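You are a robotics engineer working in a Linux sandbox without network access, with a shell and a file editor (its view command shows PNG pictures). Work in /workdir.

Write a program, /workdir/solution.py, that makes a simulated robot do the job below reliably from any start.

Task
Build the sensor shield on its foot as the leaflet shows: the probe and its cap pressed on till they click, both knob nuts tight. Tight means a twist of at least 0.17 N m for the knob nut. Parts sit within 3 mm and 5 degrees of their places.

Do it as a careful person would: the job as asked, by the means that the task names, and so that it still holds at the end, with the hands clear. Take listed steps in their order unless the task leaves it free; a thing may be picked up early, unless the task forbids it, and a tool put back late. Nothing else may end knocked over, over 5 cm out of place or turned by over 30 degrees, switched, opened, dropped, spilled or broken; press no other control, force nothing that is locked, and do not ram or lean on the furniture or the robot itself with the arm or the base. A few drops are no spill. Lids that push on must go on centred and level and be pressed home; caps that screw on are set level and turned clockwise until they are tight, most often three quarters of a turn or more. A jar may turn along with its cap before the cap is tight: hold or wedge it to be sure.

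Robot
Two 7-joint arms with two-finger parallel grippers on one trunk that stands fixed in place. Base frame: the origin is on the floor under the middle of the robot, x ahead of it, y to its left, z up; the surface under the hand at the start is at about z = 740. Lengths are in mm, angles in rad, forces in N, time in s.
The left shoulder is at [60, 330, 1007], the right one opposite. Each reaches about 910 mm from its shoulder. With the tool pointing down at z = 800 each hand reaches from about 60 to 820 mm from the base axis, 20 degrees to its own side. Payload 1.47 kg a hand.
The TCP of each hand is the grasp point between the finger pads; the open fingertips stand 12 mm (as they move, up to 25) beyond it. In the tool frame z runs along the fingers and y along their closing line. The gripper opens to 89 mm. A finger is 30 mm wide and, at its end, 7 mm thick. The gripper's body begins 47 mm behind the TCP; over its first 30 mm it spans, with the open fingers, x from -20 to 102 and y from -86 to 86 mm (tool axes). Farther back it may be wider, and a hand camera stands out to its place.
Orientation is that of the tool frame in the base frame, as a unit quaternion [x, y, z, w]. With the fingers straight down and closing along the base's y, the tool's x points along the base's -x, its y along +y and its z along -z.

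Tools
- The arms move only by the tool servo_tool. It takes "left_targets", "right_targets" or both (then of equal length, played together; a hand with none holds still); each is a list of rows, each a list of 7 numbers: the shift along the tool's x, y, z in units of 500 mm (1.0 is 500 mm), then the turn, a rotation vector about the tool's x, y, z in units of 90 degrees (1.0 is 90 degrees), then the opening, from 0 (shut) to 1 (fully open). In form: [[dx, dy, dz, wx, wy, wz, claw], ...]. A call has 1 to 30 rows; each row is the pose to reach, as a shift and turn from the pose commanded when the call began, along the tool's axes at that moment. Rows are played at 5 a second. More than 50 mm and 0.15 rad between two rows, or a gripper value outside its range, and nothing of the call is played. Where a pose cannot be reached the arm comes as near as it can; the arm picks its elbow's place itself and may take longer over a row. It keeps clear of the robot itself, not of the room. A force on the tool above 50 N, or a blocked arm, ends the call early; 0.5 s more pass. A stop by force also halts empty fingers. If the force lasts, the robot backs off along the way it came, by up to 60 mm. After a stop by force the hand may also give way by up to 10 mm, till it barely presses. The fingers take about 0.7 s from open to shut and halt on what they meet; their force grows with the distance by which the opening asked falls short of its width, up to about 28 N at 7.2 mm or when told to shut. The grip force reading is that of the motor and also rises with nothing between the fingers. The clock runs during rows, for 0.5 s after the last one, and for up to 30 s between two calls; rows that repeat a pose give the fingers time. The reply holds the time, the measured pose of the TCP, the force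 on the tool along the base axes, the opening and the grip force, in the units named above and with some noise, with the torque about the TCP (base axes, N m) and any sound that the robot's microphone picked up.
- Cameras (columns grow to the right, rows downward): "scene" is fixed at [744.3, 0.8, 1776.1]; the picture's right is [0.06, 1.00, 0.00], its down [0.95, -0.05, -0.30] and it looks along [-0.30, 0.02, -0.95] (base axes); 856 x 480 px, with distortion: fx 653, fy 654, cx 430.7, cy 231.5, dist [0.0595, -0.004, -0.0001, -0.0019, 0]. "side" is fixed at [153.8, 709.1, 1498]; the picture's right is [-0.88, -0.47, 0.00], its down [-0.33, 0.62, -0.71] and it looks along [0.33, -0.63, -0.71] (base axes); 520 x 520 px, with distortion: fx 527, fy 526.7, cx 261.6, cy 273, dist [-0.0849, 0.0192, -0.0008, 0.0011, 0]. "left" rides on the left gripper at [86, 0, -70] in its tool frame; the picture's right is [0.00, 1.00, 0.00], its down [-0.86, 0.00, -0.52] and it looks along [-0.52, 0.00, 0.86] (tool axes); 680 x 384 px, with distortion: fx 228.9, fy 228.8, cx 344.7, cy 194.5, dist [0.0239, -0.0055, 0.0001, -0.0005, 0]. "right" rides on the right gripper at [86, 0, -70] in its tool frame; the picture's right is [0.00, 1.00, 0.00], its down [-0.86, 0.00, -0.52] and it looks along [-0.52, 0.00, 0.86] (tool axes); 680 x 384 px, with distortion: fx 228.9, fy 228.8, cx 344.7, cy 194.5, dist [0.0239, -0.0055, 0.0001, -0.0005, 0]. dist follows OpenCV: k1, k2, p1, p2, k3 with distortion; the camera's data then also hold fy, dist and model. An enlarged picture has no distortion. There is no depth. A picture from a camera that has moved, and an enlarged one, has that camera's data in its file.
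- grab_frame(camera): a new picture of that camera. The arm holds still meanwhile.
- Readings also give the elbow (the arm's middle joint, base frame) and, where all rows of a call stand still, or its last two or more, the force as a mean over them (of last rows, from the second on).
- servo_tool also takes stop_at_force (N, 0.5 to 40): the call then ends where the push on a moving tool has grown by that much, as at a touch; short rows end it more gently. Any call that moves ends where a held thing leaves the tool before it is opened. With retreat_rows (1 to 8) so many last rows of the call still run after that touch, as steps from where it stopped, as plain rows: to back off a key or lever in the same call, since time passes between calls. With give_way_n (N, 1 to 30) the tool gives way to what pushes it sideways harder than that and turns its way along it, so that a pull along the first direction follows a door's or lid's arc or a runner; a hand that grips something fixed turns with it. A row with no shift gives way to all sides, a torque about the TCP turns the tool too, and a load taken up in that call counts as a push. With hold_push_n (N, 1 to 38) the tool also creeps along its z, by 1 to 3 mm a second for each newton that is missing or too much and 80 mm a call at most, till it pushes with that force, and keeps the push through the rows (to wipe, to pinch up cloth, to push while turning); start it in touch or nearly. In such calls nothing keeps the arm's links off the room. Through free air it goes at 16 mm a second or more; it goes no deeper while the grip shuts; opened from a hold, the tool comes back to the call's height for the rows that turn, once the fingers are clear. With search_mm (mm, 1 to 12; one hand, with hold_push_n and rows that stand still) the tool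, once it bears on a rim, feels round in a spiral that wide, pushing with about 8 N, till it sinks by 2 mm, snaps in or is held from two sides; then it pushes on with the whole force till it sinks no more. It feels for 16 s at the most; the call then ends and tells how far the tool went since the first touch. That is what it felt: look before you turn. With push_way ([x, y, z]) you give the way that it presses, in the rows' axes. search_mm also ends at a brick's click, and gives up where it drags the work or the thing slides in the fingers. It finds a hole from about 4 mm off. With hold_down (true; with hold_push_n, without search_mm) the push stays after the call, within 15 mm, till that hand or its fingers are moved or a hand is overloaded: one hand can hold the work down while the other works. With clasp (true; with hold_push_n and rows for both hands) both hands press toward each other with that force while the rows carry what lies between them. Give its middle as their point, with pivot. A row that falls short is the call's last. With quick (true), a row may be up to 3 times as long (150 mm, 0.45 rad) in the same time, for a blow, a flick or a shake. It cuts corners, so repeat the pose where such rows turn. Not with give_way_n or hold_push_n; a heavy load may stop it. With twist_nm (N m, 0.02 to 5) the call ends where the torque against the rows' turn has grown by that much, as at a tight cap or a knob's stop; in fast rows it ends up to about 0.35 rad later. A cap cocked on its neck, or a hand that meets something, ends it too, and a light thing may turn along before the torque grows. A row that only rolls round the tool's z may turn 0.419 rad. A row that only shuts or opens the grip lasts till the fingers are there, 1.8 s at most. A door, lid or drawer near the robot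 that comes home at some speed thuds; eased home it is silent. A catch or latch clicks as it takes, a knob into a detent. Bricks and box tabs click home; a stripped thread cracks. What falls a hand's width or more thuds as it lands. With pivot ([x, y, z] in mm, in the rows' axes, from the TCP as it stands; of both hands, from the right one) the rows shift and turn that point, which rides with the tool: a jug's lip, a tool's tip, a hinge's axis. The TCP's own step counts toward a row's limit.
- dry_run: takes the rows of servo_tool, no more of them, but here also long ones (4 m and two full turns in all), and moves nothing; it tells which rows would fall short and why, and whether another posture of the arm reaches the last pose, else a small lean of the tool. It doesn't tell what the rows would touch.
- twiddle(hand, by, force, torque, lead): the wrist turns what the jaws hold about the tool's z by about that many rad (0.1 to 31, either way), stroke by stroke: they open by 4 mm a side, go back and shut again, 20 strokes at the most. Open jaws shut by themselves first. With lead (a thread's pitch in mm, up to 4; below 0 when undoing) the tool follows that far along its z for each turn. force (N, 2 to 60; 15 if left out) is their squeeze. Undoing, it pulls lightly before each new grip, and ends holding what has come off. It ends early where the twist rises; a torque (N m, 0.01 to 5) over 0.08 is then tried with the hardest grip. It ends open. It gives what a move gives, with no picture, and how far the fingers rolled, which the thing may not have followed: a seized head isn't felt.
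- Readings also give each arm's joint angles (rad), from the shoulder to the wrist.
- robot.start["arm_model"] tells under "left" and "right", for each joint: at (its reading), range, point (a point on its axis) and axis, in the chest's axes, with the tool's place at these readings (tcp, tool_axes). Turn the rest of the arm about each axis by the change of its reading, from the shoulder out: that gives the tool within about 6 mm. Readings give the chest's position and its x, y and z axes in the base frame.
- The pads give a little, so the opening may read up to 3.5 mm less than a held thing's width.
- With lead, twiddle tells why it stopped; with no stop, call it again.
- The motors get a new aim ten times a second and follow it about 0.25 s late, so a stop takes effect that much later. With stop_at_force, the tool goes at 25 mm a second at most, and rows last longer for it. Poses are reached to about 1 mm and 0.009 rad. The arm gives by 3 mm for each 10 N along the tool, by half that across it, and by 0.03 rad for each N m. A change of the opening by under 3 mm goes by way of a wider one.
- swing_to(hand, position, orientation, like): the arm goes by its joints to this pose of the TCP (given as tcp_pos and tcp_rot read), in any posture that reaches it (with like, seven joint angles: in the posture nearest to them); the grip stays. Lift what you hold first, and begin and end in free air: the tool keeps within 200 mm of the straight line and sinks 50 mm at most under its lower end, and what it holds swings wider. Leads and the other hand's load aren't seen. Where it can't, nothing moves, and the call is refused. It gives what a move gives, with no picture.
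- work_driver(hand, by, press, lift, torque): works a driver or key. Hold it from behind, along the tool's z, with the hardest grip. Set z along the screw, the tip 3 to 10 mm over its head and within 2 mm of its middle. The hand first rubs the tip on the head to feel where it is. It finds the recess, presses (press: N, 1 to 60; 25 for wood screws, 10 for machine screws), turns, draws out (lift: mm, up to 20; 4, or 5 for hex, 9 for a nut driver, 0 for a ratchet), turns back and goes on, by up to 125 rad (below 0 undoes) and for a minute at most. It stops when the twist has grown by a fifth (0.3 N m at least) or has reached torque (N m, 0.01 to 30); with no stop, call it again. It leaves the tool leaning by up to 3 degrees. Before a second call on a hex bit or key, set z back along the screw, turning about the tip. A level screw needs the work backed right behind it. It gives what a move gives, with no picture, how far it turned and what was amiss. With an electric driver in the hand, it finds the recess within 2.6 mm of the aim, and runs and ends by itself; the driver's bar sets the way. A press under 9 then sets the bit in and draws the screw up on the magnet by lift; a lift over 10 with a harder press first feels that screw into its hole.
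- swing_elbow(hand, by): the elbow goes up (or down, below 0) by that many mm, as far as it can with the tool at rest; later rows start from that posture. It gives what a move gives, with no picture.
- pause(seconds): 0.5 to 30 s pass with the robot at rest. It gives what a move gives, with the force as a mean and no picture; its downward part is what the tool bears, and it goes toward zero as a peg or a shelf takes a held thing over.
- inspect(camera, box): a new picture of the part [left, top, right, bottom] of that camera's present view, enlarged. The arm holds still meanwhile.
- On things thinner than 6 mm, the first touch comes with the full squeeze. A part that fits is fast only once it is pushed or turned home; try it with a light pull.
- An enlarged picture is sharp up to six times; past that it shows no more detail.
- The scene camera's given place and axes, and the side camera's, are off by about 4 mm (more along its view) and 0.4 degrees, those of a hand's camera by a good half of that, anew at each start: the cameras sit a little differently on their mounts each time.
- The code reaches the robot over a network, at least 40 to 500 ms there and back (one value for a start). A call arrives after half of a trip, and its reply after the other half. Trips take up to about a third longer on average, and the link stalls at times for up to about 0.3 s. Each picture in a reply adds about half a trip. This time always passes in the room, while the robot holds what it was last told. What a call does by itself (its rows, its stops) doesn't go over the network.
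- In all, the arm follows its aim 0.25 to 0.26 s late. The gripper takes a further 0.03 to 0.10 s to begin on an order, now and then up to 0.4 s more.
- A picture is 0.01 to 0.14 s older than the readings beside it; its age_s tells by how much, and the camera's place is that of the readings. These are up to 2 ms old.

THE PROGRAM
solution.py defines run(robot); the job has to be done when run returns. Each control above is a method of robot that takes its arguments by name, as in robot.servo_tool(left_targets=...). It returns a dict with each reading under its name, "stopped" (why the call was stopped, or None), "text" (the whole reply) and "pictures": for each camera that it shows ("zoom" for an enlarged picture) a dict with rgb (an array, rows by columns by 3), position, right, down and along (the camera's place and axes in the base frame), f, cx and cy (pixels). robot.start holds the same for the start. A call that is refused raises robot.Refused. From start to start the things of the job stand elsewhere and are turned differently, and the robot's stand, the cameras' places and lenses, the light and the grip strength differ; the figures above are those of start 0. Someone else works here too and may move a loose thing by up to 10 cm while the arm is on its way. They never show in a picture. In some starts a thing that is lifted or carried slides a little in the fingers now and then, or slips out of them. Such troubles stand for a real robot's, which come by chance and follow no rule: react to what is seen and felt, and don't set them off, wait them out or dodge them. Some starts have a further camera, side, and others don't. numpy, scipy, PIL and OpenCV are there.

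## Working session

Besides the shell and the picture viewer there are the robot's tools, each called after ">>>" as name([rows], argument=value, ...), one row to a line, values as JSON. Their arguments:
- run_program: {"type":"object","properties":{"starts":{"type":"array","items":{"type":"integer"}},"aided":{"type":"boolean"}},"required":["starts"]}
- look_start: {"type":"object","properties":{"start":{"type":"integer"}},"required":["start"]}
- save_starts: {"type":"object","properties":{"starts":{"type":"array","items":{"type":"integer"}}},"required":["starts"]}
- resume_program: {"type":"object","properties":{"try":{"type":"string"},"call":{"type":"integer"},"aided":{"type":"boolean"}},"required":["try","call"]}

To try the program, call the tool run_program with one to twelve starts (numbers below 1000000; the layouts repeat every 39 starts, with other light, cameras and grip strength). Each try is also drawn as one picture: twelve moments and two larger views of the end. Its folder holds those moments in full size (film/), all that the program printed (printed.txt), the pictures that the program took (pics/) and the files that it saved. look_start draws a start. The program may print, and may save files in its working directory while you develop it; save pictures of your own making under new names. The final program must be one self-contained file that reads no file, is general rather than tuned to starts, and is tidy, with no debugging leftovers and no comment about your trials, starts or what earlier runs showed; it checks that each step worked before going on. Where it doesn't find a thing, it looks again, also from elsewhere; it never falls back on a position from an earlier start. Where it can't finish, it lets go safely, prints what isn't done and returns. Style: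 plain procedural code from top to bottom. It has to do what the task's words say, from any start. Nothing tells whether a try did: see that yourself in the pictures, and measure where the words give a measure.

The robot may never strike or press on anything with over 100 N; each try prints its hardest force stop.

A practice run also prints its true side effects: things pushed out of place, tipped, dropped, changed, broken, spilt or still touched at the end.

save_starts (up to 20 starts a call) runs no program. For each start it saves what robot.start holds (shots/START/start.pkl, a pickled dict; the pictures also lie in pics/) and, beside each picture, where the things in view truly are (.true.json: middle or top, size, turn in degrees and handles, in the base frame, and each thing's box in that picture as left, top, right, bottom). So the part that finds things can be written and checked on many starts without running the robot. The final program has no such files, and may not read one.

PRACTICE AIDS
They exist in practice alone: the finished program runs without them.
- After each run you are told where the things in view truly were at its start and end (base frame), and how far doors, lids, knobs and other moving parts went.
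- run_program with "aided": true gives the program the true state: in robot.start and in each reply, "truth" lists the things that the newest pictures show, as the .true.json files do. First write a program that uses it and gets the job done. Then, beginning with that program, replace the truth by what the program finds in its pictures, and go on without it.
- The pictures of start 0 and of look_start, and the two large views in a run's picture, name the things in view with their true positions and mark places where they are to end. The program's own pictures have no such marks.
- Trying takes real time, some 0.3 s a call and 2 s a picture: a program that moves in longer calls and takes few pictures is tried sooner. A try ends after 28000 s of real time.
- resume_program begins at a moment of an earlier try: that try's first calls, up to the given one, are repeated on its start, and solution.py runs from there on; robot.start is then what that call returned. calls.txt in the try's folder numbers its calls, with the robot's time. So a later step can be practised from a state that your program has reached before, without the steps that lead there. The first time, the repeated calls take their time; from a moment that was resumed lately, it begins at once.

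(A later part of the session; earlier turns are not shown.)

```bash
cd /workdir; cat runs/016_start14/o.txt | grep -v -E "^settle|^shift_foot|^$|^do_step|^sits_right|^peck" | cut -c1-200 | head -150
```

```text
calibrate t63 c26 v11 left 6 mount [ 1.59 -1.27  0.33 -1.92  1.03  3.75] foot [531.32 120.13 751.42] 89.93
calibrate t87 c39 v17 right 6 mount [ 1.56 -1.23  1.97  0.56  1.59 -0.85] foot [529.46 121.43 749.88] 89.92
take_stock t87 c39 v17 19: cap [326.8 289.3 754. ] 0.49 | nut [469.6  23.8 760. ] 0.54 | probeL-177 [326.9 217.4 748. ] 0.24 | ring [586.7 435.4 763. ] 0.50 | ring [586.8 285.8 763. ] 0.46 | ring [436
get_bearings t87 c39 v17 checkpoint 0 built 1 real 312
look_closely t118 c41 v18 probeL-177 [326.9 217.4 748. ] 0.24 -> probeL-178 [326.7 217.5 748. ] 0.29 n19
line_up t118 c41 v18 right probeL-178 [326.7 217.5 748. ] 0.29 way [  2. -10. -16.  10.] -> press yaw -165 tilt 80 cost 4.6
seen_in_hand t131 c49 v19  d [-0.1 -0.3  0. ] rot [-0.  0. -0.] score 0.29 offset [1.34 0.17 1.2 ]
pick_up t133 c50 v19 w 15.7 held [-24.   -0.3  25.1]
   !! swing_to was refused: it found no way there; nothing moved
seen_in_hand t142 c56 v20  d [0. 0. 0.] rot [-0.  0.  0.] score 0.33 offset [ 1.06 -0.37  1.13]
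   > lower<set_down<put [150.2, 64] [404.7  49.5 779.8] F [-0.4, -0.6, 0.8] T [-0.01, -0.01, 0.03] w 15.7 row 1: FORCE {}
set_down t150 c64 v20 off [ 0.5 -0.2  0.2] F [-0.4, -0.6, 0.8] w 15.7
look_closely t173 c72 v22 probeL-1 [400.5  49.2 759. ] 0.34 -> probeL-1 [401.2  49.6 759. ] 0.34 n19
line_up t173 c72 v22 right probeL-1 [401.2  49.6 759. ] 0.34 way [179. -10. -16.  10.] -> press yaw -165 tilt 80 cost 4.2
seen_in_hand t181 c78 v23  d [-0.2  0.   0. ] rot [-0. -0.  0.] score 0.33 offset [0.97 0.04 0.87]
pick_up t183 c79 v23 w 15.9 held [-23.5   0.   25.5]
seen_in_hand t190 c85 v25  d [-0.6 -0.1  0.1] rot [0. 0. 0.] score 0.38 offset [ 0.75 -0.11  0.42]
   > press_on<put<do_step [199.9, 93] [510.7 115.  794.5] F [0.7, 0.0, -0.2] T [-0.01, -0.01, 0.0] w 15.4 row 5: it sank and bears again, or is held from two sides {'went': [-0.6, 0.2, -6.8], 'heard':
press_on t200 c93 v25 off [0.6 0.1 0.1] F [0.7, 0.0, -0.2] w 15.4
look_closely t210 c98 v27 cap [326.8 289.3 754. ] 0.38 -> cap [326.3 289.  754. ] 0.38 n18
line_up t210 c98 v27 right cap [326.3 289.  754. ] 0.38 way [ 0  0  0 10] -> press yaw -45 tilt 0 cost 1.0
seen_in_hand t217 c102 v28  d [-0.5 -0.1 -0. ] rot [-0. -0.  0.] score 0.44 offset [1.41 0.27 0.91]
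pick_up t218 c103 v28 w 18.8 held [-0.7 -0.1 34.4]
seen_in_hand t225 c108 v30  d [ 0.  -0.   0.1] rot [-0. -0.  0.] score 0.48 offset [ 1.22 -0.45  0.84]
   > press_on<put<do_step [230.5, 110] [532.7 121.5 827.3] F [0.1, 0.6, 1.0] T [0.05, -0.06, -0.05] w 18.8 row 5: it sank and bears again, or is held from two sides {'went': [-0.3, -1.0, -4.6], 'heard
press_on t230 c110 v30 off [ 0.  -0.8 -1.2] F [0.1, 0.6, 1.0] w 18.8
look_closely t252 c117 v32 spacer [363.6 186.9 759. ] 0.43 -> spacer [363.4 186.7 759. ] 0.57 n17
line_up t252 c117 v32 right spacer [363.4 186.7 759. ] 0.57 way [285   0   0  10] -> thread yaw -120 tilt 0 cost 3.0
seen_in_hand t264 c123 v33  d [-0.2 -0.1 -0. ] rot [-0. -0.  0.] score 0.65 offset [ 1.25 -0.2   0.99]
pick_up t265 c124 v33 w 13.6 held [-0.2 -0.1 26.6]
seen_in_hand t271 c130 v35  d [-0.   0.  -0.1] rot [-0. -0. -0.] score 0.52 offset [ 1.11 -0.16  0.62]
   > lower<peck<thread_on [278.8, 138] [532.2 158.7 892.3] F [-0.3, -1.0, -1.5] T [0.01, 0.02, -0.04] w 12.9 row 1: FORCE {}
seen_in_hand t285 c145 v37  d [-0.  -0.  -0.1] rot [ 0.  -0.9  0. ] score 0.62 offset [ 0.86 -0.16  0.72]
thread_on t290 c148 v37 off [ 0.2  0.1 32.2] F [-0.1, 0.0, 0.2] w 12.9
look_closely t312 c155 v39 spacer [ 694.1 -148.1  748. ] 0.43 -> spacer [ 692.7 -148.   748. ] 0.58 n16
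line_up t312 c155 v39 right spacer [ 692.7 -148.   748. ] 0.58 way [180   0   0  10] -> thread yaw -120 tilt 0 cost 3.0
seen_in_hand t320 c161 v40  d [-0.2 -0.1 -0. ] rot [ 0. -0. -0.] score 0.63 offset [0.9  0.01 0.99]
pick_up t322 c162 v40 w 13.6 held [-1.2 -0.1 30. ]
seen_in_hand t327 c168 v42  d [ 0.  -0.   0.1] rot [ 0. -0. -0.] score 0.63 offset [ 1.07 -0.29  0.89]
thread_on t339 c177 v42 off [ 0.3 -0.4 27.5] F [0.8, 0.0, -0.5] w 13.4
look_closely t350 c184 v44 ring [437.1 284.9 763. ] 0.43 -> ring [436.  285.7 763. ] 0.52 n15
line_up t350 c184 v44 left ring [436.  285.7 763. ] 0.52 way [90.  0.  0. 10.] -> thread yaw 92 tilt 0 cost 2.5
seen_in_hand t363 c194 v45  d [-0.1 -0.1 -0. ] rot [ 0. -0. -0.] score 0.47 offset [1.19 0.51 0.92]
pick_up t364 c195 v45 w 49.9 held [-1.3 -0.1 39. ]
seen_in_hand t370 c200 v47  d [-0.  -0.1  0.1] rot [ 0.   0.  -0.1] score 0.45 offset [1.08 0.37 0.37]
thread_on t378 c205 v47 off [ 0.2  0.9 -0.7] F [-0.4, -0.1, 0.1] w 49.9
look_closely t390 c212 v49 spacer [484.8 -94.4 759. ] 0.36 -> spacer [485.6 -93.3 759. ] 0.56 n14
line_up t390 c212 v49 left spacer [485.6 -93.3 759. ] 0.56 way [30  0  0 10] -> thread yaw 60 tilt 0 cost 2.1
seen_in_hand t396 c216 v50  d [-0.2 -0.1 -0. ] rot [-0.  0. -0.] score 0.52 offset [1.78 0.35 0.8 ]
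pick_up t397 c217 v50 w 13.5 held [ 0.1 -0.1 27.9]
seen_in_hand t402 c222 v52  d [0. 0. 0.] rot [ 0. -0. -0.] score 0.68 offset [1.55 0.48 0.85]
thread_on t413 c231 v52 off [-0.3 -0.1 11.5] F [0.4, 0.0, 0.1] w 13.5
look_closely t423 c238 v54 spacer [ 430.3 -240.7  759. ] 0.44 -> spacer [ 430.1 -240.6  759. ] 0.59 n13
line_up t423 c238 v54 left spacer [ 430.1 -240.6  759. ] 0.59 way [ 0  0  0 10] -> thread yaw 60 tilt 0 cost 2.1
seen_in_hand t431 c242 v55  d [-0.  0.  0.] rot [ 0.  0. -0.] score 0.00 offset [1.62 0.13 0.7 ]
 TROUBLE in pick_up [430.7, 242] the spacer is not between the fingers
look_closely t445 c250 v57 spacer [ 486.6 -183.3  759. ] 0.38 -> spacer [ 486.7 -183.6  759. ] 0.61 n13
line_up t445 c250 v57 left spacer [ 486.7 -183.6  759. ] 0.61 way [ 0  0  0 10] -> thread yaw 60 tilt 0 cost 2.1
seen_in_hand t454 c256 v58  d [ 0.1 -0.1  0. ] rot [ 0.  0. -0.] score 0.57 offset [1.58 0.62 0.78]
pick_up t455 c257 v58 w 14.1 held [-0.3 -0.1 29.4]
seen_in_hand t462 c263 v60  d [0. 0. 0.] rot [-0. -0.  0.] score 0.69 offset [1.03 0.37 0.73]
thread_on t471 c270 v60 off [ 0.   0.6 10.1] F [-0.5, 0.5, 0.3] w 14.1
look_closely t478 c277 v62 ring [586.8 285.8 763. ] 0.46 -> ring [586.5 285.6 763. ] 0.51 n12
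line_up t478 c277 v62 left ring [586.5 285.6 763. ] 0.51 way [90.  0.  0. 10.] -> thread yaw 92 tilt 0 cost 2.5
seen_in_hand t485 c281 v63  d [-0.  -0.1 -0. ] rot [ 0.   0.  -0.4] score 0.46 offset [1.43 0.36 0.83]
pick_up t486 c282 v63 w 49.9 held [-0.4 -0.1 38.4]
seen_in_hand t491 c287 v65  d [ 0.  -0.1 -0. ] rot [-0.   0.   0.2] score 0.49 offset [1.3  0.4  0.76]
thread_on t502 c296 v65 off [ 0.   0.6 -0.1] F [0.8, 0.0, -0.4] w 49.9
look_closely t510 c301 v67 spacer [ 379.4 -299.7  748. ] 0.54 -> spacer [ 379.1 -299.6  748. ] 0.52 n11
line_up t510 c301 v67 left spacer [ 379.1 -299.6  748. ] 0.52 way [90  0  0 10] -> thread yaw 90 tilt 0 cost 2.0
seen_in_hand t518 c305 v68  d [-0.4 -0.1 -0. ] rot [-0. -0.  0.] score 0.64 offset [1.25 0.51 0.77]
pick_up t519 c306 v68 w 13.8 held [-0.1 -0.1 28.4]
seen_in_hand t526 c311 v70  d [ 0. -0. -0.] rot [0. 0. 0.] score 0.76 offset [1.21 0.62 0.9 ]
thread_on t536 c320 v70 off [-0.1 -0.1  7.6] F [-0.5, 0.4, 1.8] w 13.8
look_closely t547 c327 v72 spacer [334.2  53.9 748. ] 0.46 -> spacer [334.8  54.4 748. ] 0.52 n10
line_up t547 c327 v72 left spacer [334.8  54.4 748. ] 0.52 way [ 0  0 -4 10] -> thread yaw 45 tilt 0 cost 2.4
seen_in_hand t554 c331 v73  d [ 0.1 -0.1  0. ] rot [ 0. -0.  0.] score 0.58 offset [1.45 0.24 0.88]
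pick_up t555 c332 v73 w 13.4 held [-4.3 -0.1 28.2]
seen_in_hand t560 c337 v75  d [0. 0. 0.] rot [ 0. -0. -0.] score 0.67 offset [1.51 0.35 0.97]
thread_on t570 c346 v75 off [-0.2  0.2  8.2] F [0.0, -0.5, -0.2] w 13.4
look_closely t579 c353 v77 ring [437.4 435.4 763. ] 0.41 -> ring [436.4 435.7 763. ] 0.51 n9
line_up t579 c353 v77 left ring [436.4 435.7 763. ] 0.51 way [90.  0.  0. 10.] -> thread yaw 92 tilt 0 cost 2.6
seen_in_hand t587 c357 v78  d [ 0.1 -0.1  0. ] rot [0.  0.  0.1] score 0.48 offset [1.39 0.46 0.57]
pick_up t588 c358 v78 w 49.9 held [-0.3 -0.1 38.8]
seen_in_hand t593 c363 v80  d [ 0.  -0.1 -0. ] rot [-0.  -0.  -0.2] score 0.50 offset [1.18 0.38 0.62]
thread_on t603 c372 v80 off [ 0.5 -0.3  0.3] F [-1.0, -0.4, -0.4] w 49.9
look_closely t612 c379 v82 spacerL162 [ 324.8 -147.7  747. ] 0.33 -> spacerL162 [ 324.5 -147.9  747. ] 0.51 n8
line_up t612 c379 v82 left spacerL162 [ 324.5 -147.9  747. ] 0.51 way [342.   0.   0.  10.] -> thread yaw 90 tilt 90 cost 1.6
seen_in_hand t622 c387 v83  d [-0.1 -0.1 -0. ] rot [-0.  -0.9 -0. ] score 0.66 offset [1.68 0.12 0.9 ]
pick_up t624 c388 v83 w 12.5 held [-8.  -0.1 19.2]
find_tower t627 c391 v84 
seen_in_hand t634 c395 v85  d [-0.1 -0.  -0. ] rot [-0.  0.  0.] score 0.74 offset [1.37 0.24 0.29]
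thread_on t644 c404 v85 off [ 0.6  0.  10.1] F [-0.9, -1.9, 0.1] w 12.5
look_closely t654 c411 v87 spacer [ 340.5 -187.5  748. ] 0.51 -> spacer [ 340.2 -187.8  748. ] 0.57 n7
line_up t654 c411 v87 left spacer [ 340.2 -187.8  748. ] 0.57 way [ 0 10 -4 10] -> thread yaw 90 tilt 10 cost 2.8
seen_in_hand t666 c419 v88  d [-0.3 -0.1 -0.1] rot [ 0.  0. -0.] score 0.61 offset [1.63 0.27 0.48]
pick_up t667 c420 v88 w 14.0 held [-10.5  -0.1  29.8]
seen_in_hand t675 c426 v90  d [ 0.  -0.  -0.1] rot [0. 0. 0.] score 0.62 offset [1.52 0.56 0.9 ]
thread_on t683 c433 v90 off [ 0.6  0.3 -0.2] F [0.7, 0.4, 1.5] w 14.0
look_closely t691 c440 v92 ring [586.7 435.4 763. ] 0.50 -> ring [586.2 435.5 763. ] 0.50 n6
line_up t691 c440 v92 left ring [586.2 435.5 763. ] 0.50 way [90.  0.  0. 10.] -> thread yaw 92 tilt 0 cost 2.5
seen_in_hand t700 c446 v93  d [-0.7 -0.1 -0. ] rot [ 0.  -0.   0.3] score 0.51 offset [1.26 0.69 1.  ]
pick_up t702 c447 v93 w 50.2 held [-0.5 -0.1 38.8]
seen_in_hand t708 c452 v95  d [ 0.  -0.1  0.2] rot [-0.   0.  -0.3] score 0.43 offset [1.53 0.28 0.89]
thread_on t717 c461 v95 off [0.4 0.4 0.5] F [-0.2, 0.0, 0.0] w 50.2
look_closely t727 c468 v97 spacerL12 [326.7 -86.8 747. ] 0.22 -> None n5
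look_closely t741 c470 v98 spacerL-4 [342.6 131.9 747. ] 0.28 -> spacerL86 [339.3 133.5 747. ] 0.20 n5
line_up t741 c470 v98 left spacerL86 [339.3 133.5 747. ] 0.20 way [176.   0.  10.  10.] -> rest yaw 150 tilt 0 cost 6.7
seen_in_hand t750 c476 v99  d [-2.1 -0.  -0.1] rot [ 0. -0.  0.] score 0.24 offset [0.86 0.15 0.74]
pick_up t751 c477 v99 w 13.2 held [ 8.4  8.  19.1]
seen_in_hand t755 c481 v100  d [-0.  0.  0.] rot [-0.  0. -0.] score 0.00 offset [0.66 0.71 0.46]
   > lower<set_down<put [763.4, 489] [392.5  54.2 776.6] F [0.2, -0.4, -0.3] T [0.01, -0.02, 0.02] w 13.2 row 1: FORCE {}
set_down t763 c489 v100 off [-0.2  0.2 -0.6] F [0.2, -0.4, -0.3] w 13.2
look_closely t770 c494 v101 spacerL60 [400.  50. 758.] 1.00 -> spacerL149 [403.8  47.5 758. ] 0.57 n5
look_closely t782 c498 v102 spacerL149 [403.8  47.5 758. ] 0.57 -> spacerL149 [404.   47.2 758. ] 0.45 n5
line_up t782 c498 v102 right spacerL149 [404.   47.2 758. ] 0.45 way [329.   0.  -4.  10.] -> thread yaw -165 tilt 90 cost 2.6
seen_in_hand t793 c508 v103  d [-0.3 -0.1 -0. ] rot [-0. -0.  0.] score 0.62 offset [ 1.62 -0.08  1.17]
pick_up t794 c509 v103 w 13.0 held [-12.7  -0.1  19.4]
find_tower t797 c512 v104 
   !! swing_to was refused: it found no way there; nothing moved
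seen_in_hand t805 c517 v105  d [-0.  -0.  -0.1] rot [ 0. -0.  0.] score 0.69 offset [ 1.36 -0.43  1.07]
   > lower<set_down<put [812.6, 525] [399.9  54.3 777.3] F [0.3, -0.4, 0.5] T [-0.03, -0.04, 0.0] w 13.0 row 1: FORCE {}
set_down t813 c525 v105 off [-0.2 -0.4 -0. ] F [0.3, -0.4, 0.5] w 13.0
take_stock t839 c545 v112 5: nut [469.4  24.1 760. ] 0.55 | roof [581.7 -50.1 763.8] 0.50 | spacerL90 [400.7  50.3 758. ] 0.36 | spacerL4 [679.7  -7.6 747. ] 0.29 | spacerL12 [326.2 -89.  747. ] 0.22
look_closely t877 c548 v113 spacerL90 [400.7  50.3 758. ] 0.36 -> spacerL90 [400.   49.8 758. ] 0.53 n5
line_up t877 c548 v113 left spacerL90 [400.   49.8 758. ] 0.53 way [270.   0.   0.  10.] -> thread yaw 90 tilt 90 cost 2.5
seen_in_hand t886 c556 v114  d [-0.6 -0.1 -0. ] rot [-0.  0. -0.] score 0.62 offset [ 1.51 -0.32  0.7 ]
pick_up t888 c557 v114 w 13.2 held [-8.8 -0.1 20.5]
find_tower t895 c560 v115 
seen_in_hand t902 c564 v116  d [-0.3 -0.  -0. ] rot [-0.  0. -0.] score 0.67 offset [1.12 0.49 0.18]
thread_on t908 c569 v116 off [ 0.1 -0.5  6.8] F [0.8, 0.1, -0.8] w 13.2
look_closely t920 c576 v118 spacerL12 [326.2 -89.  747. ] 0.22 -> None n4
look_closely t941 c578 v119 spacerL4 [679.7  -7.6 747. ] 0.29 -> None n3
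look_closely t966 c583 v121 spacerL4 [680.   -7.7 747. ] 0.33 -> spacerL84 [671.9 -10.6 758. ] 0.18 n4
line_up t966 c583 v121 left spacerL84 [671.9 -10.6 758. ] 0.18 way [ -6. -10.   0.  10.] -> rest yaw -30 tilt -10 cost 5.9
seen_in_hand t974 c587 v122  d [-0. -0. -0.] rot [-0. -0.  0.] score 0.00 offset [1.66 0.11 1.28]
 TROUBLE in pick_up [974.1, 587] the spacer is not between the fingers
look_closely t1001 c595 v124 spacerL4 [679.6 -13.2 747. ] 0.30 -> spacerL83 [670.8 -16.4 758. ] 0.23 n4
line_up t1001 c595 v124 left spacerL83 [670.8 -16.4 758. ] 0.23 way [ -7. -10.   0.  10.] -> rest yaw -30 tilt -10 cost 5.2
seen_in_hand t1009 c599 v125  d [-0.  0.  0.] rot [-0. -0.  0.] score 0.00 offset [1.54 0.12 1.01]
 TROUBLE in pick_up [1009.1, 599] the spacer is not between the fingers
look_closely t1037 c607 v127 spacerL1 [680.2 -18.5 747. ] 0.32 -> spacerL91 [671.  -16.1 758. ] 0.18 n4
line_up t1037 c607 v127 left spacerL91 [671.  -16.1 758. ] 0.18 way [  1. -10.   0.  10.] -> rest yaw -30 tilt -10 cost 6.0
seen_in_hand t1048 c615 v128  d [0. 0. 0.] rot [-0.  0.  0.] score 0.00 offset [1.6  0.28 0.96]
 TROUBLE in pick_up [1048.5, 615] the spacer is not between the fingers
look_closely t1080 c623 v130 spacerL2 [680.7 -18.8 747. ] 0.31 -> spacerL91 [671.8 -17.  758. ] 0.18 n4
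line_up t1080 c623 v130 left spacerL91 [671.8 -17.  758. ] 0.18 way [  1. -10.   0.  10.] -> rest yaw -30 tilt -10 cost 6.0
seen_in_hand t1090 c629 v131  d [0. 0. 0.] rot [ 0. -0.  0.] score 0.00 offset [1.64 0.21 0.91]
 TROUBLE in pick_up [1089.5, 629] the spacer is not between the fingers
look_closely t1119 c637 v133 spacerL4 [680.2 -18.3 747. ] 0.33 -> spacerL84 [671.1 -21.5 758. ] 0.20 n4
```

```bash
cd /workdir; cat > /tmp/a.py <<'E'
import re,glob,numpy as np
for pat in ('014','016'):
    E=[];N=[]
    for f in glob.glob(f'runs/{pat}_start*/o.txt'):
        L=open(f).read().split('\n')
        for a,b in zip(L,L[1:]):
            if b.startswith('settle') and a.startswith(('seen_in_hand','look_in')):
                m=re.findall(r'\[([^\]]*)\]',b);E.append([float(x) for x in m[0].split()]+[float(x) for x in m[1].split()]);N.append(int(b.split(' n')[-1]))
    E=np.array(E);d=np.linalg.norm(E[:,:2],axis=1);print(pat,len(E),np.percentile(d,[25,50,75,90,100]).round(2),np.bincount(N),'rot',np.percentile(np.linalg.norm(E[:,3:],axis=1),[50,90]).round(1))
E
python /tmp/a.py; for s in 4 14 3; do echo == $s; grep -E "TROUBLE|!!|NOT SEEN|FAILED|find_tower|RECHECK|tighten|screw_on|lower<peck" runs/016_start$s/o.txt | cut -c1-215; done
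```

```text
== 4
   > lower<peck<thread_on [439.6, 213] [530.7 120.3 894.4] F [-1.3, 1.2, 2.5] T [0.0, 0.0, 0.01] w 50.1 row 1: FORCE {}
   > lower<peck<thread_on [491.9, 256] [531.8 157.8 895.1] F [0.1, -0.6, -0.8] T [0.02, -0.02, 0.01] w 14.1 row 1: FORCE {}
   > lower<peck<thread_on [659.5, 398] [531.3  81.  899. ] F [-1.8, -0.3, 2.0] T [0.01, 0.01, -0.02] w 13.8 row 1: FORCE {}
   > lower<peck<thread_on [707.7, 445] [530.5 119.1 894.5] F [0.7, 0.5, -0.3] T [0.05, 0.0, -0.04] w 50.0 row 1: FORCE {}
find_tower t815 c524 v100 
   !! swing_to was refused: it found no way there; nothing moved
   !! swing_to was refused: it found no way there; nothing moved
   > lower<peck<screw_on [1102.8, 758] [530.7 157.2 896.9] F [-0.2, -0.3, 0.1] T [-0.07, -0.1, -0.01] w 22.7 row 1: FORCE {}
   > twiddle<screw_on<put [1163.4, 759] [530.1 157.  893.8] F [-0.7, -0.1, 0.0] T [0.01, -0.02, 0.0] w 34.5  {'fingers rolled': 19.897, 'strokes': 7}
   > twiddle<screw_on<put [1239.0, 760] [530.4 157.2 891.8] F [-0.1, 0.1, 0.1] T [-0.02, -0.01, 0.03] w 34.5 the twist at the wrist rose to the torque asked for {'fingers rolled': 17.994, 'strokes': 8}
   > tighten<screw_on<put [1248.0, 762] [530.8 157.4 891.5] F [-0.8, 0.7, 0.9] T [0.01, 0.02, -0.11] w 21.3 row 21: the torque grew by the amount asked {}
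tighten t1248 c762 v135 0.7246239314521425 T [0.01, 0.02, -0.11] F [-0.8, 0.7, 0.9] [530.84 157.45 891.48]
   > tighten<screw_on<put [1251.4, 764] [530.8 157.3 891.4] F [-1.0, 1.5, 0.4] T [0.0, 0.03, -0.16] w 21.3 row 11: the torque grew by the amount asked {}
tighten t1251 c764 v135 0.05061943512937487 T [0.0, 0.03, -0.16] F [-1.0, 1.5, 0.4] [530.84 157.35 891.38]
screw_on t1251 c764 v135 off [0.3 0.1 1.3] F [-1.0, 1.5, 0.4] w 21.3
   > twiddle<screw_on<put [1360.7, 796] [531.4  83.6 898.8] F [0.0, 0.7, 0.1] T [0.0, -0.01, -0.03] w 34.5  {'fingers rolled': 18.85, 'strokes': 7}
   > twiddle<screw_on<put [1428.8, 797] [532.4  82.9 896.1] F [-0.1, -0.4, -0.3] T [0.01, 0.0, -0.01] w 34.5  {'fingers rolled': 18.85, 'strokes': 7}
   > twiddle<screw_on<put [1450.6, 798] [532.6  83.2 895.8] F [-0.4, 0.5, -0.1] T [0.01, -0.01, -0.04] w 32.9 the twist at the wrist rose to the torque asked for {'fingers rolled': 0.82, 'strokes': 2}
   > tighten<screw_on<put [1459.8, 800] [534.3  83.5 894.4] F [0.6, -1.0, 0.3] T [-0.16, 0.02, -0.11] w 21.4 row 24: the torque grew by the amount asked {}
tighten t1460 c800 v140 0.9665973706545313 T [-0.16, 0.02, -0.11] F [0.6, -1.0, 0.3] [534.3   83.46 894.38]
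   > tighten<screw_on<put [1463.1, 802] [534.5  83.4 894.4] F [-0.3, 0.4, 2.0] T [0.01, -0.01, -0.18] w 21.4 row 11: the torque grew by the amount asked {}
tighten t1463 c802 v140 0.04226010781328538 T [0.01, -0.01, -0.18] F [-0.3, 0.4, 2.0] [534.5   83.36 894.38]
screw_on t1463 c802 v140 off [-0.7 -0.2 -1.3] F [-0.3, 0.4, 2.0] w 21.4
   > tighten<_recheck<run [1485.6, 820] [530.8 155.7 890.4] F [-0.7, 0.2, 0.0] T [-0.04, 0.01, -0.16] w 21.1 row 13: the torque grew by the amount asked {}
tighten t1486 c820 v142 0.18270017336244074 T [-0.04, 0.01, -0.16] F [-0.7, 0.2, 0.0] [530.84 155.72 890.37]
RECHECK 0.18270017336244074
== 14
   !! swing_to was refused: it found no way there; nothing moved
   > lower<peck<thread_on [278.8, 138] [532.2 158.7 892.3] F [-0.3, -1.0, -1.5] T [0.01, 0.02, -0.04] w 12.9 row 1: FORCE {}
 TROUBLE in pick_up [430.7, 242] the spacer is not between the fingers
find_tower t627 c391 v84 
find_tower t797 c512 v104 
   !! swing_to was refused: it found no way there; nothing moved
find_tower t895 c560 v115 
 TROUBLE in pick_up [974.1, 587] the spacer is not between the fingers
 TROUBLE in pick_up [1009.1, 599] the spacer is not between the fingers
 TROUBLE in pick_up [1048.5, 615] the spacer is not between the fingers
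 TROUBLE in pick_up [1089.5, 629] the spacer is not between the fingers
 TROUBLE in pick_up [1130.1, 645] the spacer is not between the fingers
 TROUBLE in pick_up [1169.8, 663] the spacer is not between the fingers
 TROUBLE in pick_up [1203.1, 675] the spacer is not between the fingers
   > lower<peck<thread_on [1314.3, 748] [533.6 121.5 899.7] F [-0.7, 1.2, 0.2] T [0.0, -0.03, 0.0] w 15.5 row 1: FORCE {}
   > lower<peck<screw_on [1365.2, 795] [531.8 158.7 897.4] F [0.3, -0.7, 0.5] T [0.0, 0.01, 0.05] w 21.8 row 1: FORCE {}
   > twiddle<screw_on<put [1433.0, 796] [531.8 159.1 894.7] F [-0.5, 0.4, 0.4] T [0.0, 0.01, 0.0] w 33.5  {'fingers rolled': 19.722, 'strokes': 7}
   > twiddle<screw_on<put [1507.0, 797] [531.8 160.  891.7] F [0.9, 0.0, 0.1] T [-0.01, 0.02, -0.03] w 32.4 the twist at the wrist rose to the torque asked for {'fingers rolled': 18.012, 'strokes': 8}
   > tighten<screw_on<put [1515.9, 799] [532.  158.7 890.2] F [0.7, -0.4, 0.7] T [-0.03, -0.05, -0.12] w 21.2 row 24: the torque grew by the amount asked {}
tighten t1516 c799 v160 0.9305024306590041 T [-0.03, -0.05, -0.12] F [0.7, -0.4, 0.7] [531.97 158.66 890.24]
   > tighten<screw_on<put [1519.4, 801] [532.1 158.8 890. ] F [-0.4, 0.7, -0.3] T [-0.01, -0.09, -0.04] w 21.2 row 11: the torque grew by the amount asked {}
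tighten t1519 c801 v160 0.03554636062202558 T [-0.01, -0.09, -0.04] F [-0.4, 0.7, -0.3] [532.07 158.76 890.04]
screw_on t1519 c801 v160 off [ 0.1  0.8 -1.1] F [-0.4, 0.7, -0.3] w 21.2
 TROUBLE in set_down [1549.2, 816] the nut has shifted too far in the fingers
 TROUBLE in set_down [1609.0, 846] the nut has shifted too far in the fingers
   > lower<peck<screw_on [1700.6, 903] [535.1  85.3 898.9] F [-1.0, 0.6, 0.0] T [0.02, -0.01, 0.02] w 22.9 row 1: FORCE {}
   > twiddle<screw_on<put [1759.4, 904] [534.7  85.4 896.3] F [-0.2, 0.2, 0.1] T [0.0, 0.0, 0.0] w 34.6  {'fingers rolled': 15.708, 'strokes': 6}
   > twiddle<screw_on<put [1827.2, 905] [534.7  85.4 893.8] F [0.9, -0.6, -0.5] T [-0.03, 0.02, -0.02] w 34.6  {'fingers rolled': 19.024, 'strokes': 7}
   > twiddle<screw_on<put [1858.4, 906] [535.   85.2 893.3] F [0.7, 0.2, -1.2] T [0.02, -0.01, 0.02] w 34.6 the twist at the wrist rose to the torque asked for {'fingers rolled': 3.211, 'strokes': 4}
   > tighten<screw_on<put [1866.8, 908] [535.6  83.2 891.7] F [-1.0, -0.3, 0.9] T [0.03, 0.04, -0.17] w 21.1 row 23: the torque grew by the amount asked {}
tighten t1867 c908 v179 0.8905747155262433 T [0.03, 0.04, -0.17] F [-1.0, -0.3, 0.9] [535.6   83.16 891.75]
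   > tighten<screw_on<put [1870.3, 910] [535.7  83.  891.7] F [0.2, -0.1, -0.5] T [0.07, -0.09, -0.12] w 21.1 row 11: the torque grew by the amount asked {}
tighten t1870 c910 v179 0.03470263303579949 T [0.07, -0.09, -0.12] F [0.2, -0.1, -0.5] [535.7   82.96 891.75]
screw_on t1870 c910 v179 off [ 0.  -0.4 -0.9] F [0.2, -0.1, -0.5] w 21.1
   > tighten<_recheck<run [1891.0, 922] [532.9 158.9 886.5] F [0.3, 0.2, 0.7] T [0.03, -0.04, -0.15] w 21.2 row 20: the torque grew by the amount asked {}
tighten t1891 c922 v181 0.6077136300282245 T [0.03, -0.04, -0.15] F [0.3, 0.2, 0.7] [532.91 158.88 886.47]
RECHECK 0.6077136300282245
== 3
 TROUBLE in pick_up [226.1, 106] the spacer is not between the fingers
   > lower<peck<thread_on [472.6, 275] [529.9  81.3 896.4] F [-0.4, 0.1, 0.0] T [0.0, 0.01, 0.02] w 13.2 row 1: FORCE {}
   > lower<peck<thread_on [652.4, 416] [530.1 122.1 894.9] F [0.1, -0.1, 0.1] T [-0.01, -0.07, 0.02] w 50.2 row 1: FORCE {}
   > lower<peck<thread_on [753.2, 504] [538.4  82.4 896.8] F [-0.8, -0.2, 0.1] T [0.01, -0.01, -0.01] w 14.1 row 1: FORCE {}
   > lower<peck<thread_on [843.7, 584] [529.  158.7 899.6] F [0.4, -0.2, 0.9] T [-0.02, 0.03, -0.03] w 12.5 row 1: FORCE {}
   > lower<peck<thread_on [856.4, 599] [528.8 158.2 900.3] F [-0.1, 0.8, 0.5] T [0.0, 0.0, 0.01] w 12.5 row 1: FORCE {}
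   > lower<peck<thread_on [905.3, 645] [530.5  70.4 897. ] F [0.7, 0.7, 0.9] T [0.04, 0.05, -0.02] w 13.2 row 1: FORCE {}
   > lower<peck<thread_on [918.5, 660] [530.9  72.3 895.9] F [-0.9, 0.3, 0.0] T [0.0, 0.04, 0.0] w 13.2 row 1: FORCE {}
   > lower<peck<screw_on [1005.8, 739] [530.1 157.7 898.5] F [-0.7, -1.1, 0.1] T [0.01, 0.01, -0.02] w 22.8 row 1: FORCE {}
   > lower<peck<screw_on [1018.1, 753] [530.2 157.  897.7] F [-0.4, -0.1, -0.9] T [-0.03, 0.03, 0.02] w 22.8 row 1: FORCE {}
   > twiddle<screw_on<put [1077.6, 754] [529.8 157.3 897.8] F [0.3, -0.2, 1.2] T [0.0, 0.03, -0.02] w 34.6  {'fingers rolled': 17.802, 'strokes': 7}
   > twiddle<screw_on<put [1145.5, 755] [529.7 157.3 893.7] F [0.6, 0.1, -0.1] T [-0.04, 0.01, 0.02] w 32.8  {'fingers rolled': 18.85, 'strokes': 7}
   > twiddle<screw_on<put [1176.7, 756] [529. 157. 893.] F [0.4, 0.0, 0.8] T [-0.03, -0.02, 0.03] w 32.4 the twist at the wrist rose to the torque asked for {'fingers rolled': 3.211, 'strokes': 4}
   > tighten<screw_on<put [1184.7, 758] [529.2 157.7 892.6] F [-0.2, -0.5, 0.2] T [-0.06, 0.03, -0.15] w 21.2 row 19: the torque grew by the amount asked {}
tighten t1185 c758 v125 0.6344699727892055 T [-0.06, 0.03, -0.15] F [-0.2, -0.5, 0.2] [529.18 157.65 892.57]
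   > tighten<screw_on<put [1188.2, 760] [529.2 157.8 892.4] F [-0.3, -0.4, 1.3] T [0.04, 0.06, -0.14] w 21.2 row 11: the torque grew by the amount asked {}
tighten t1188 c760 v125 0.048247025425536036 T [0.04, 0.06, -0.14] F [-0.3, -0.4, 1.3] [529.18 157.75 892.37]
screw_on t1188 c760 v125 off [-0.3 -0.   2.3] F [-0.3, -0.4, 1.3] w 21.2
   > lower<peck<screw_on [1227.2, 794] [530.3  83.9 905.6] F [0.2, -1.1, 0.0] T [0.0, 0.01, 0.03] w 21.3 row 1: FORCE {}
   > lower<peck<screw_on [1240.0, 808] [528.1  86.1 906.4] F [0.3, -0.2, 0.9] T [0.03, -0.01, 0.0] w 21.3 row 1: FORCE {}
 TROUBLE in peck [1244.2, 813] the nut has shifted too far in the fingers
 TROUBLE in screw_on [1244.2, 813] the nut has shifted too far in the fingers
   > twiddle<screw_on<put [1360.7, 862] [530.4  83.9 894.2] F [-0.1, -0.5, 0.0] T [-0.04, 0.02, -0.01] w 32.2  {'fingers rolled': 21.118, 'strokes': 7}
   > twiddle<screw_on<put [1434.8, 863] [530.1  82.4 892.9] F [0.5, -0.6, -0.3] T [0.0, -0.01, 0.02] w 32.8 the twist at the wrist rose to the torque asked for {'fingers rolled': 16.65, 'strokes': 8}
   > tighten<screw_on<put [1443.1, 865] [531.5  82.9 891.4] F [0.3, 1.4, -1.2] T [0.01, -0.09, -0.15] w 21.2 row 22: the torque grew by the amount asked {}
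tighten t1443 c865 v140 0.8405701267702634 T [0.01, -0.09, -0.15] F [0.3, 1.4, -1.2] [531.49  82.95 891.39]
   > tighten<screw_on<put [1446.5, 867] [531.6  82.9 891.4] F [0.4, 0.3, 0.5] T [-0.05, 0.05, -0.1] w 21.2 row 11: the torque grew by the amount asked {}
tighten t1446 c867 v140 0.03808764737566431 T [-0.05, 0.05, -0.1] F [0.4, 0.3, 0.5] [531.59  82.95 891.39]
screw_on t1446 c867 v140 off [-0.2  0.   0.4] F [0.4, 0.3, 0.5] w 21.2
   > tighten<_recheck<run [1469.8, 885] [530.8 157.1 890.1] F [-0.4, 0.9, 0.4] T [-0.01, 0.13, -0.08] w 21.3 row 10: the torque grew by the amount asked {}
tighten t1470 c885 v142 0.028427719397810115 T [-0.01, 0.13, -0.08] F [-0.4, 0.9, 0.4] [530.81 157.05 890.14]
RECHECK 0.028427719397810115Traceback (most recent call last):
  File "/tmp/a.py", line 9, in <module>
    E=np.array(E);d=np.linalg.norm(E[:,:2],axis=1);print(pat,len(E),np.percentile(d,[25,50,75,90,100]).round(2),np.bincount(N),'rot',np.percentile(np.linalg.norm(E[:,3:],axis=1),[50,90]).round(1))
                                   ~^^^^^^
IndexError: too many indices for array: array is 1-dimensional, but 2 were indexed
```

```bash
cd /workdir; cat > /tmp/a.py <<'E'
import re,glob,numpy as np
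np.set_printoptions(suppress=True,linewidth=200)
for pat in ('014','016'):
    E=[];N=[];F=[]
    for f in glob.glob(f'runs/{pat}_start*/o.txt'):
        L=[l for l in open(f).read().split('\n')]
        for a,b,c in zip(L,L[1:],L[2:]):
            if b.startswith('settle') and not a.startswith(('line_up','settle')):
                m=re.findall(r'\[([^\]]*)\]',b);E.append([float(x) for x in m[0].split()]+[float(x) for x in m[1].split()]);N.append(int(b.split(' n')[-1]));F.append('lower<peck<thread' in c)
    E=np.array(E);d=np.linalg.norm(E[:,:2],axis=1);print(pat,len(E),np.percentile(d,[25,50,75,90,100]).round(2),np.bincount(N),'rot',np.percentile(np.linalg.norm(E[:,3:],axis=1),[50,90]).round(1))
    print(E[np.array(F)])
E
python /tmp/a.py; grep -B12 -A3 "lower<peck<thread_on" runs/016_start3/o.txt | grep -E "line_up|seen_in|settle|peck|shift" | cut -c1-170 | head -70
```

```text
014 75 [0.22 0.3  0.5  0.88 1.55] [ 9 16 14  6  1 29] rot [4.1 7.2]
[]
016 95 [0.29 0.54 0.81 1.13 6.09] [ 4  0  9  0  9  0 73] rot [4.1 7.4]
[[ 0.4 -1.9  0.8 -2.  -1.  -5. ]
 [ 0.4  0.8 -1.  -0.  -1.  -2. ]
 [ 1.1 -0.9  0.1  2.   0.   1. ]
 [-0.2  0.   0.3 -2.  -2.   2. ]
 [-0.7 -0.2 -1.  -3.  -0.   1. ]
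 [ 0.4 -1.1  0.1 -3.  -1.  -0. ]
 [-0.3  0.9 -0.2  3.   1.   5. ]
 [-0.1 -0.8 -0.4  0.  -0.  -0. ]
 [-0.1 -1.1 -0.1 -0.   0.   1. ]
 [ 0.2  0.6  0.5 -4.   1.   1. ]
 [-0.5 -0.5  0.5 -0.   3.   3. ]
 [ 0.5 -0.2  0.5  0.   1.   1. ]
 [-0.1 -0.2  0.6 -1.  -0.  -1. ]]
line_up t448 c254 v51 left spacer [ 415.9 -273.4  759. ] 0.54 way [ 0  0  0 10] -> thread yaw 60 tilt 0 cost 2.2
settle t455 c257 v51  [ 0.6 -0.2 -0.2] [2. 0. 2.] n2
settle t456 c258 v51  [ 0.7 -0.4 -0.3] [2. 0. 4.] n0
seen_in_hand t457 c260 v52  d [-0.1 -0.2 -0. ] rot [-0.  0.  0.] score 0.52 offset [ 0.49 -0.3   0.98]
shift_foot t463 c265 v53  [-0.03  0.23] 0.36 -> [529.68 120.11] 90.1
seen_in_hand t465 c267 v54  d [0. 0. 0.] rot [0. 0. 0.] score 0.68 offset [ 0.65 -0.15  1.04]
settle t471 c274 v54  [ 0.4 -1.9  0.8] [-2. -1. -5.] n6
   > lower<peck<thread_on [472.6, 275] [529.9  81.3 896.4] F [-0.4, 0.1, 0.0] T [0.0, 0.01, 0.02] w 13.2 row 1: FORCE {}
shift_foot t476 c280 v55  [-0.03  0.  ] -0.05 -> [529.65 120.11] 90.1
seen_in_hand t478 c282 v56  d [-0. -0. -0.] rot [-0.  0. -0.] score 0.65 offset [ 0.45 -0.09  1.27]
settle t481 c285 v56  [-0.2  0.2  0.1] [ 1. -2. -0.] n2
line_up t620 c386 v73 right ring [440.3 252.5 763. ] 0.47 way [ 2.  0.  0. 10.] -> thread yaw -90 tilt 0 cost 2.7
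settle t630 c393 v73  [-1.6  1.  -0.1] [-4. -4. -2.] n6
settle t636 c400 v73  [ 0.2  0.7 -0.8] [4. 2. 6.] n6
seen_in_hand t638 c402 v74  d [-1.4  0.1 -0. ] rot [-0.  -0.  -0.4] score 0.47 offset [ 0.66 -0.81  0.65]
shift_foot t643 c406 v75  [-0.33  0.36] -0.11 -> [529.46 120.36] 90.1
seen_in_hand t645 c408 v76  d [0.  0.  0.1] rot [ 0. -0.  1.] score 0.45 offset [ 0.1  -1.18  0.49]
settle t651 c415 v76  [ 0.4  0.8 -1. ] [-0. -1. -2.] n6
   > lower<peck<thread_on [652.4, 416] [530.1 122.1 894.9] F [0.1, -0.1, 0.1] T [-0.01, -0.07, 0.02] w 50.2 row 1: FORCE {}
shift_foot t656 c420 v77  [ 0.13 -0.17] 0.02 -> [529.59 120.19] 90.2
seen_in_hand t658 c422 v78  d [-0.  -0.  -0.1] rot [-0.   0.  -0.9] score 0.43 offset [ 0.51 -1.09  0.92]
settle t664 c429 v78  [ 0.7 -0.3 -0.9] [-2.  0. -0.] n6
line_up t722 c478 v85 right spacer [ 682.2 -181.6  748. ] 0.53 way [180   0  -8  10] -> thread yaw 180 tilt 0 cost 2.8
settle t734 c485 v85  [0.1 0.5 0.9] [-6.  6.  0.] n6
settle t737 c488 v85  [ 0.2 -0.6 -0.4] [8. 4. 0.] n2
seen_in_hand t738 c490 v86  d [-0.6  0.1 -0. ] rot [ 0.  0. -0.] score 0.59 offset [-0.   -0.88  0.38]
shift_foot t743 c494 v87  [-0.56 -0.5 ] 0.06 -> [529.43 119.79] 90.3
seen_in_hand t745 c496 v88  d [-0.  -0.  -0.1] rot [-0. -0. -0.] score 0.60 offset [ 0.29 -0.66  0.99]
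settle t752 c503 v88  [ 1.1 -0.9  0.1] [2. 0. 1.] n6
   > lower<peck<thread_on [753.2, 504] [538.4  82.4 896.8] F [-0.8, -0.2, 0.1] T [0.01, -0.01, -0.01] w 14.1 row 1: FORCE {}
shift_foot t756 c508 v89  [-0.03 -0.03] -0.05 -> [529.4  119.76] 90.3
seen_in_hand t758 c510 v90  d [0. 0. 0.] rot [-0.  0. -0.] score 0.53 offset [-0.06 -0.98  0.45]
settle t762 c515 v90  [-0.2  0.2  0. ] [ 0. -0.  2.] n4
line_up t817 c559 v97 left spacer [392.7 -93.3 759. ] 0.49 way [105 -20   0  10] -> thread yaw 105 tilt -20 cost 2.7
settle t827 c566 v97  [-0.5 -0.2  0.2] [-2.  0. -4.] n6
settle t830 c569 v97  [ 0.9 -0.2 -0.2] [5. 4. 4.] n2
seen_in_hand t831 c571 v98  d [-0.4 -0.2  0.1] rot [-0.  0. -0.] score 0.45 offset [ 0.29 -0.27  1.5 ]
shift_foot t836 c576 v99  [ 0.5  -0.27] -0.16 -> [529.73 120.09] 90.2
seen_in_hand t838 c578 v100  d [0. 0. 0.] rot [-0.  0. -0.] score 0.57 offset [ 0.32 -0.53  0.76]
settle t842 c583 v100  [-0.2  0.   0.3] [-2. -2.  2.] n4
   > lower<peck<thread_on [843.7, 584] [529.  158.7 899.6] F [0.4, -0.2, 0.9] T [-0.02, 0.03, -0.03] w 12.5 row 1: FORCE {}
shift_foot t847 c589 v101  [ 0.09 -0.07] 0.05 -> [529.82 120.02] 90.2
seen_in_hand t849 c591 v102  d [-0. -0. -0.] rot [0. 0. 0.] score 0.58 offset [ 0.18 -0.72  1.32]
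settle t855 c598 v102  [-0.7 -0.2 -1. ] [-3. -0.  1.] n6
   > lower<peck<thread_on [856.4, 599] [528.8 158.2 900.3] F [-0.1, 0.8, 0.5] T [0.0, 0.0, 0.01] w 12.5 row 1: FORCE {}
shift_foot t860 c604 v103  [-0.09  0.03] -0.05 -> [529.73 120.05] 90.2
seen_in_hand t862 c606 v104  d [-0. -0. -0.] rot [ 0. -0.  0.] score 0.55 offset [ 0.07 -0.33  1.19]
settle t864 c609 v104  [ 0.2  0.  -0.6] [-2.  1.  3.] n2
line_up t877 c619 v106 left spacer [339.9 -46.5 748. ] 0.54 way [  0   0 -11  10] -> thread yaw 90 tilt 0 cost 3.3
settle t888 c626 v106  [0.1 0.2 0. ] [ 2.  2. -2.] n6
settle t891 c629 v106  [-0.3  0.3  0. ] [-6. -4. -2.] n2
seen_in_hand t892 c631 v107  d [-0.8 -0.2 -0. ] rot [ 0. -0.  0.] score 0.56 offset [ 1.12 -0.58  1.1 ]
shift_foot t896 c635 v108  [ 0.17 -0.07] 0.05 -> [529.9  119.98] 90.2
seen_in_hand t898 c637 v109  d [-0. -0.  0.] rot [0. 0. 0.] score 0.62 offset [ 0.29 -0.29  1.15]
settle t904 c644 v109  [ 0.4 -1.1  0.1] [-3. -1. -0.] n6
   > lower<peck<thread_on [905.3, 645] [530.5  70.4 897. ] F [0.7, 0.7, 0.9] T [0.04, 0.05, -0.02] w 13.2 row 1: FORCE {}
shift_foot t909 c650 v110  [-0.27  0.43] 0.11 -> [529.63 120.41] 90.3
seen_in_hand t911 c652 v111  d [0.  0.  0.1] rot [0. 0. 0.] score 0.50 offset [ 0.26 -0.28  0.99]
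settle t917 c659 v111  [-0.3  0.9 -0.2] [3. 1. 5.] n6
   > lower<peck<thread_on [918.5, 660] [530.9  72.3 895.9] F [-0.9, 0.3, 0.0] T [0.0, 0.04, 0.0] w 13.2 row 1: FORCE {}
shift_foot t921 c664 v112  [0.24 0.36] -0.16 -> [529.87 120.77] 90.1
seen_in_hand t923 c666 v113  d [0. 0. 0.] rot [-0.  0. -0.] score 0.50 offset [ 0.17 -0.46  0.95]
settle t929 c673 v113  [-1.6 -0.5 -0.3] [ 0. -1. -1.] n6
```

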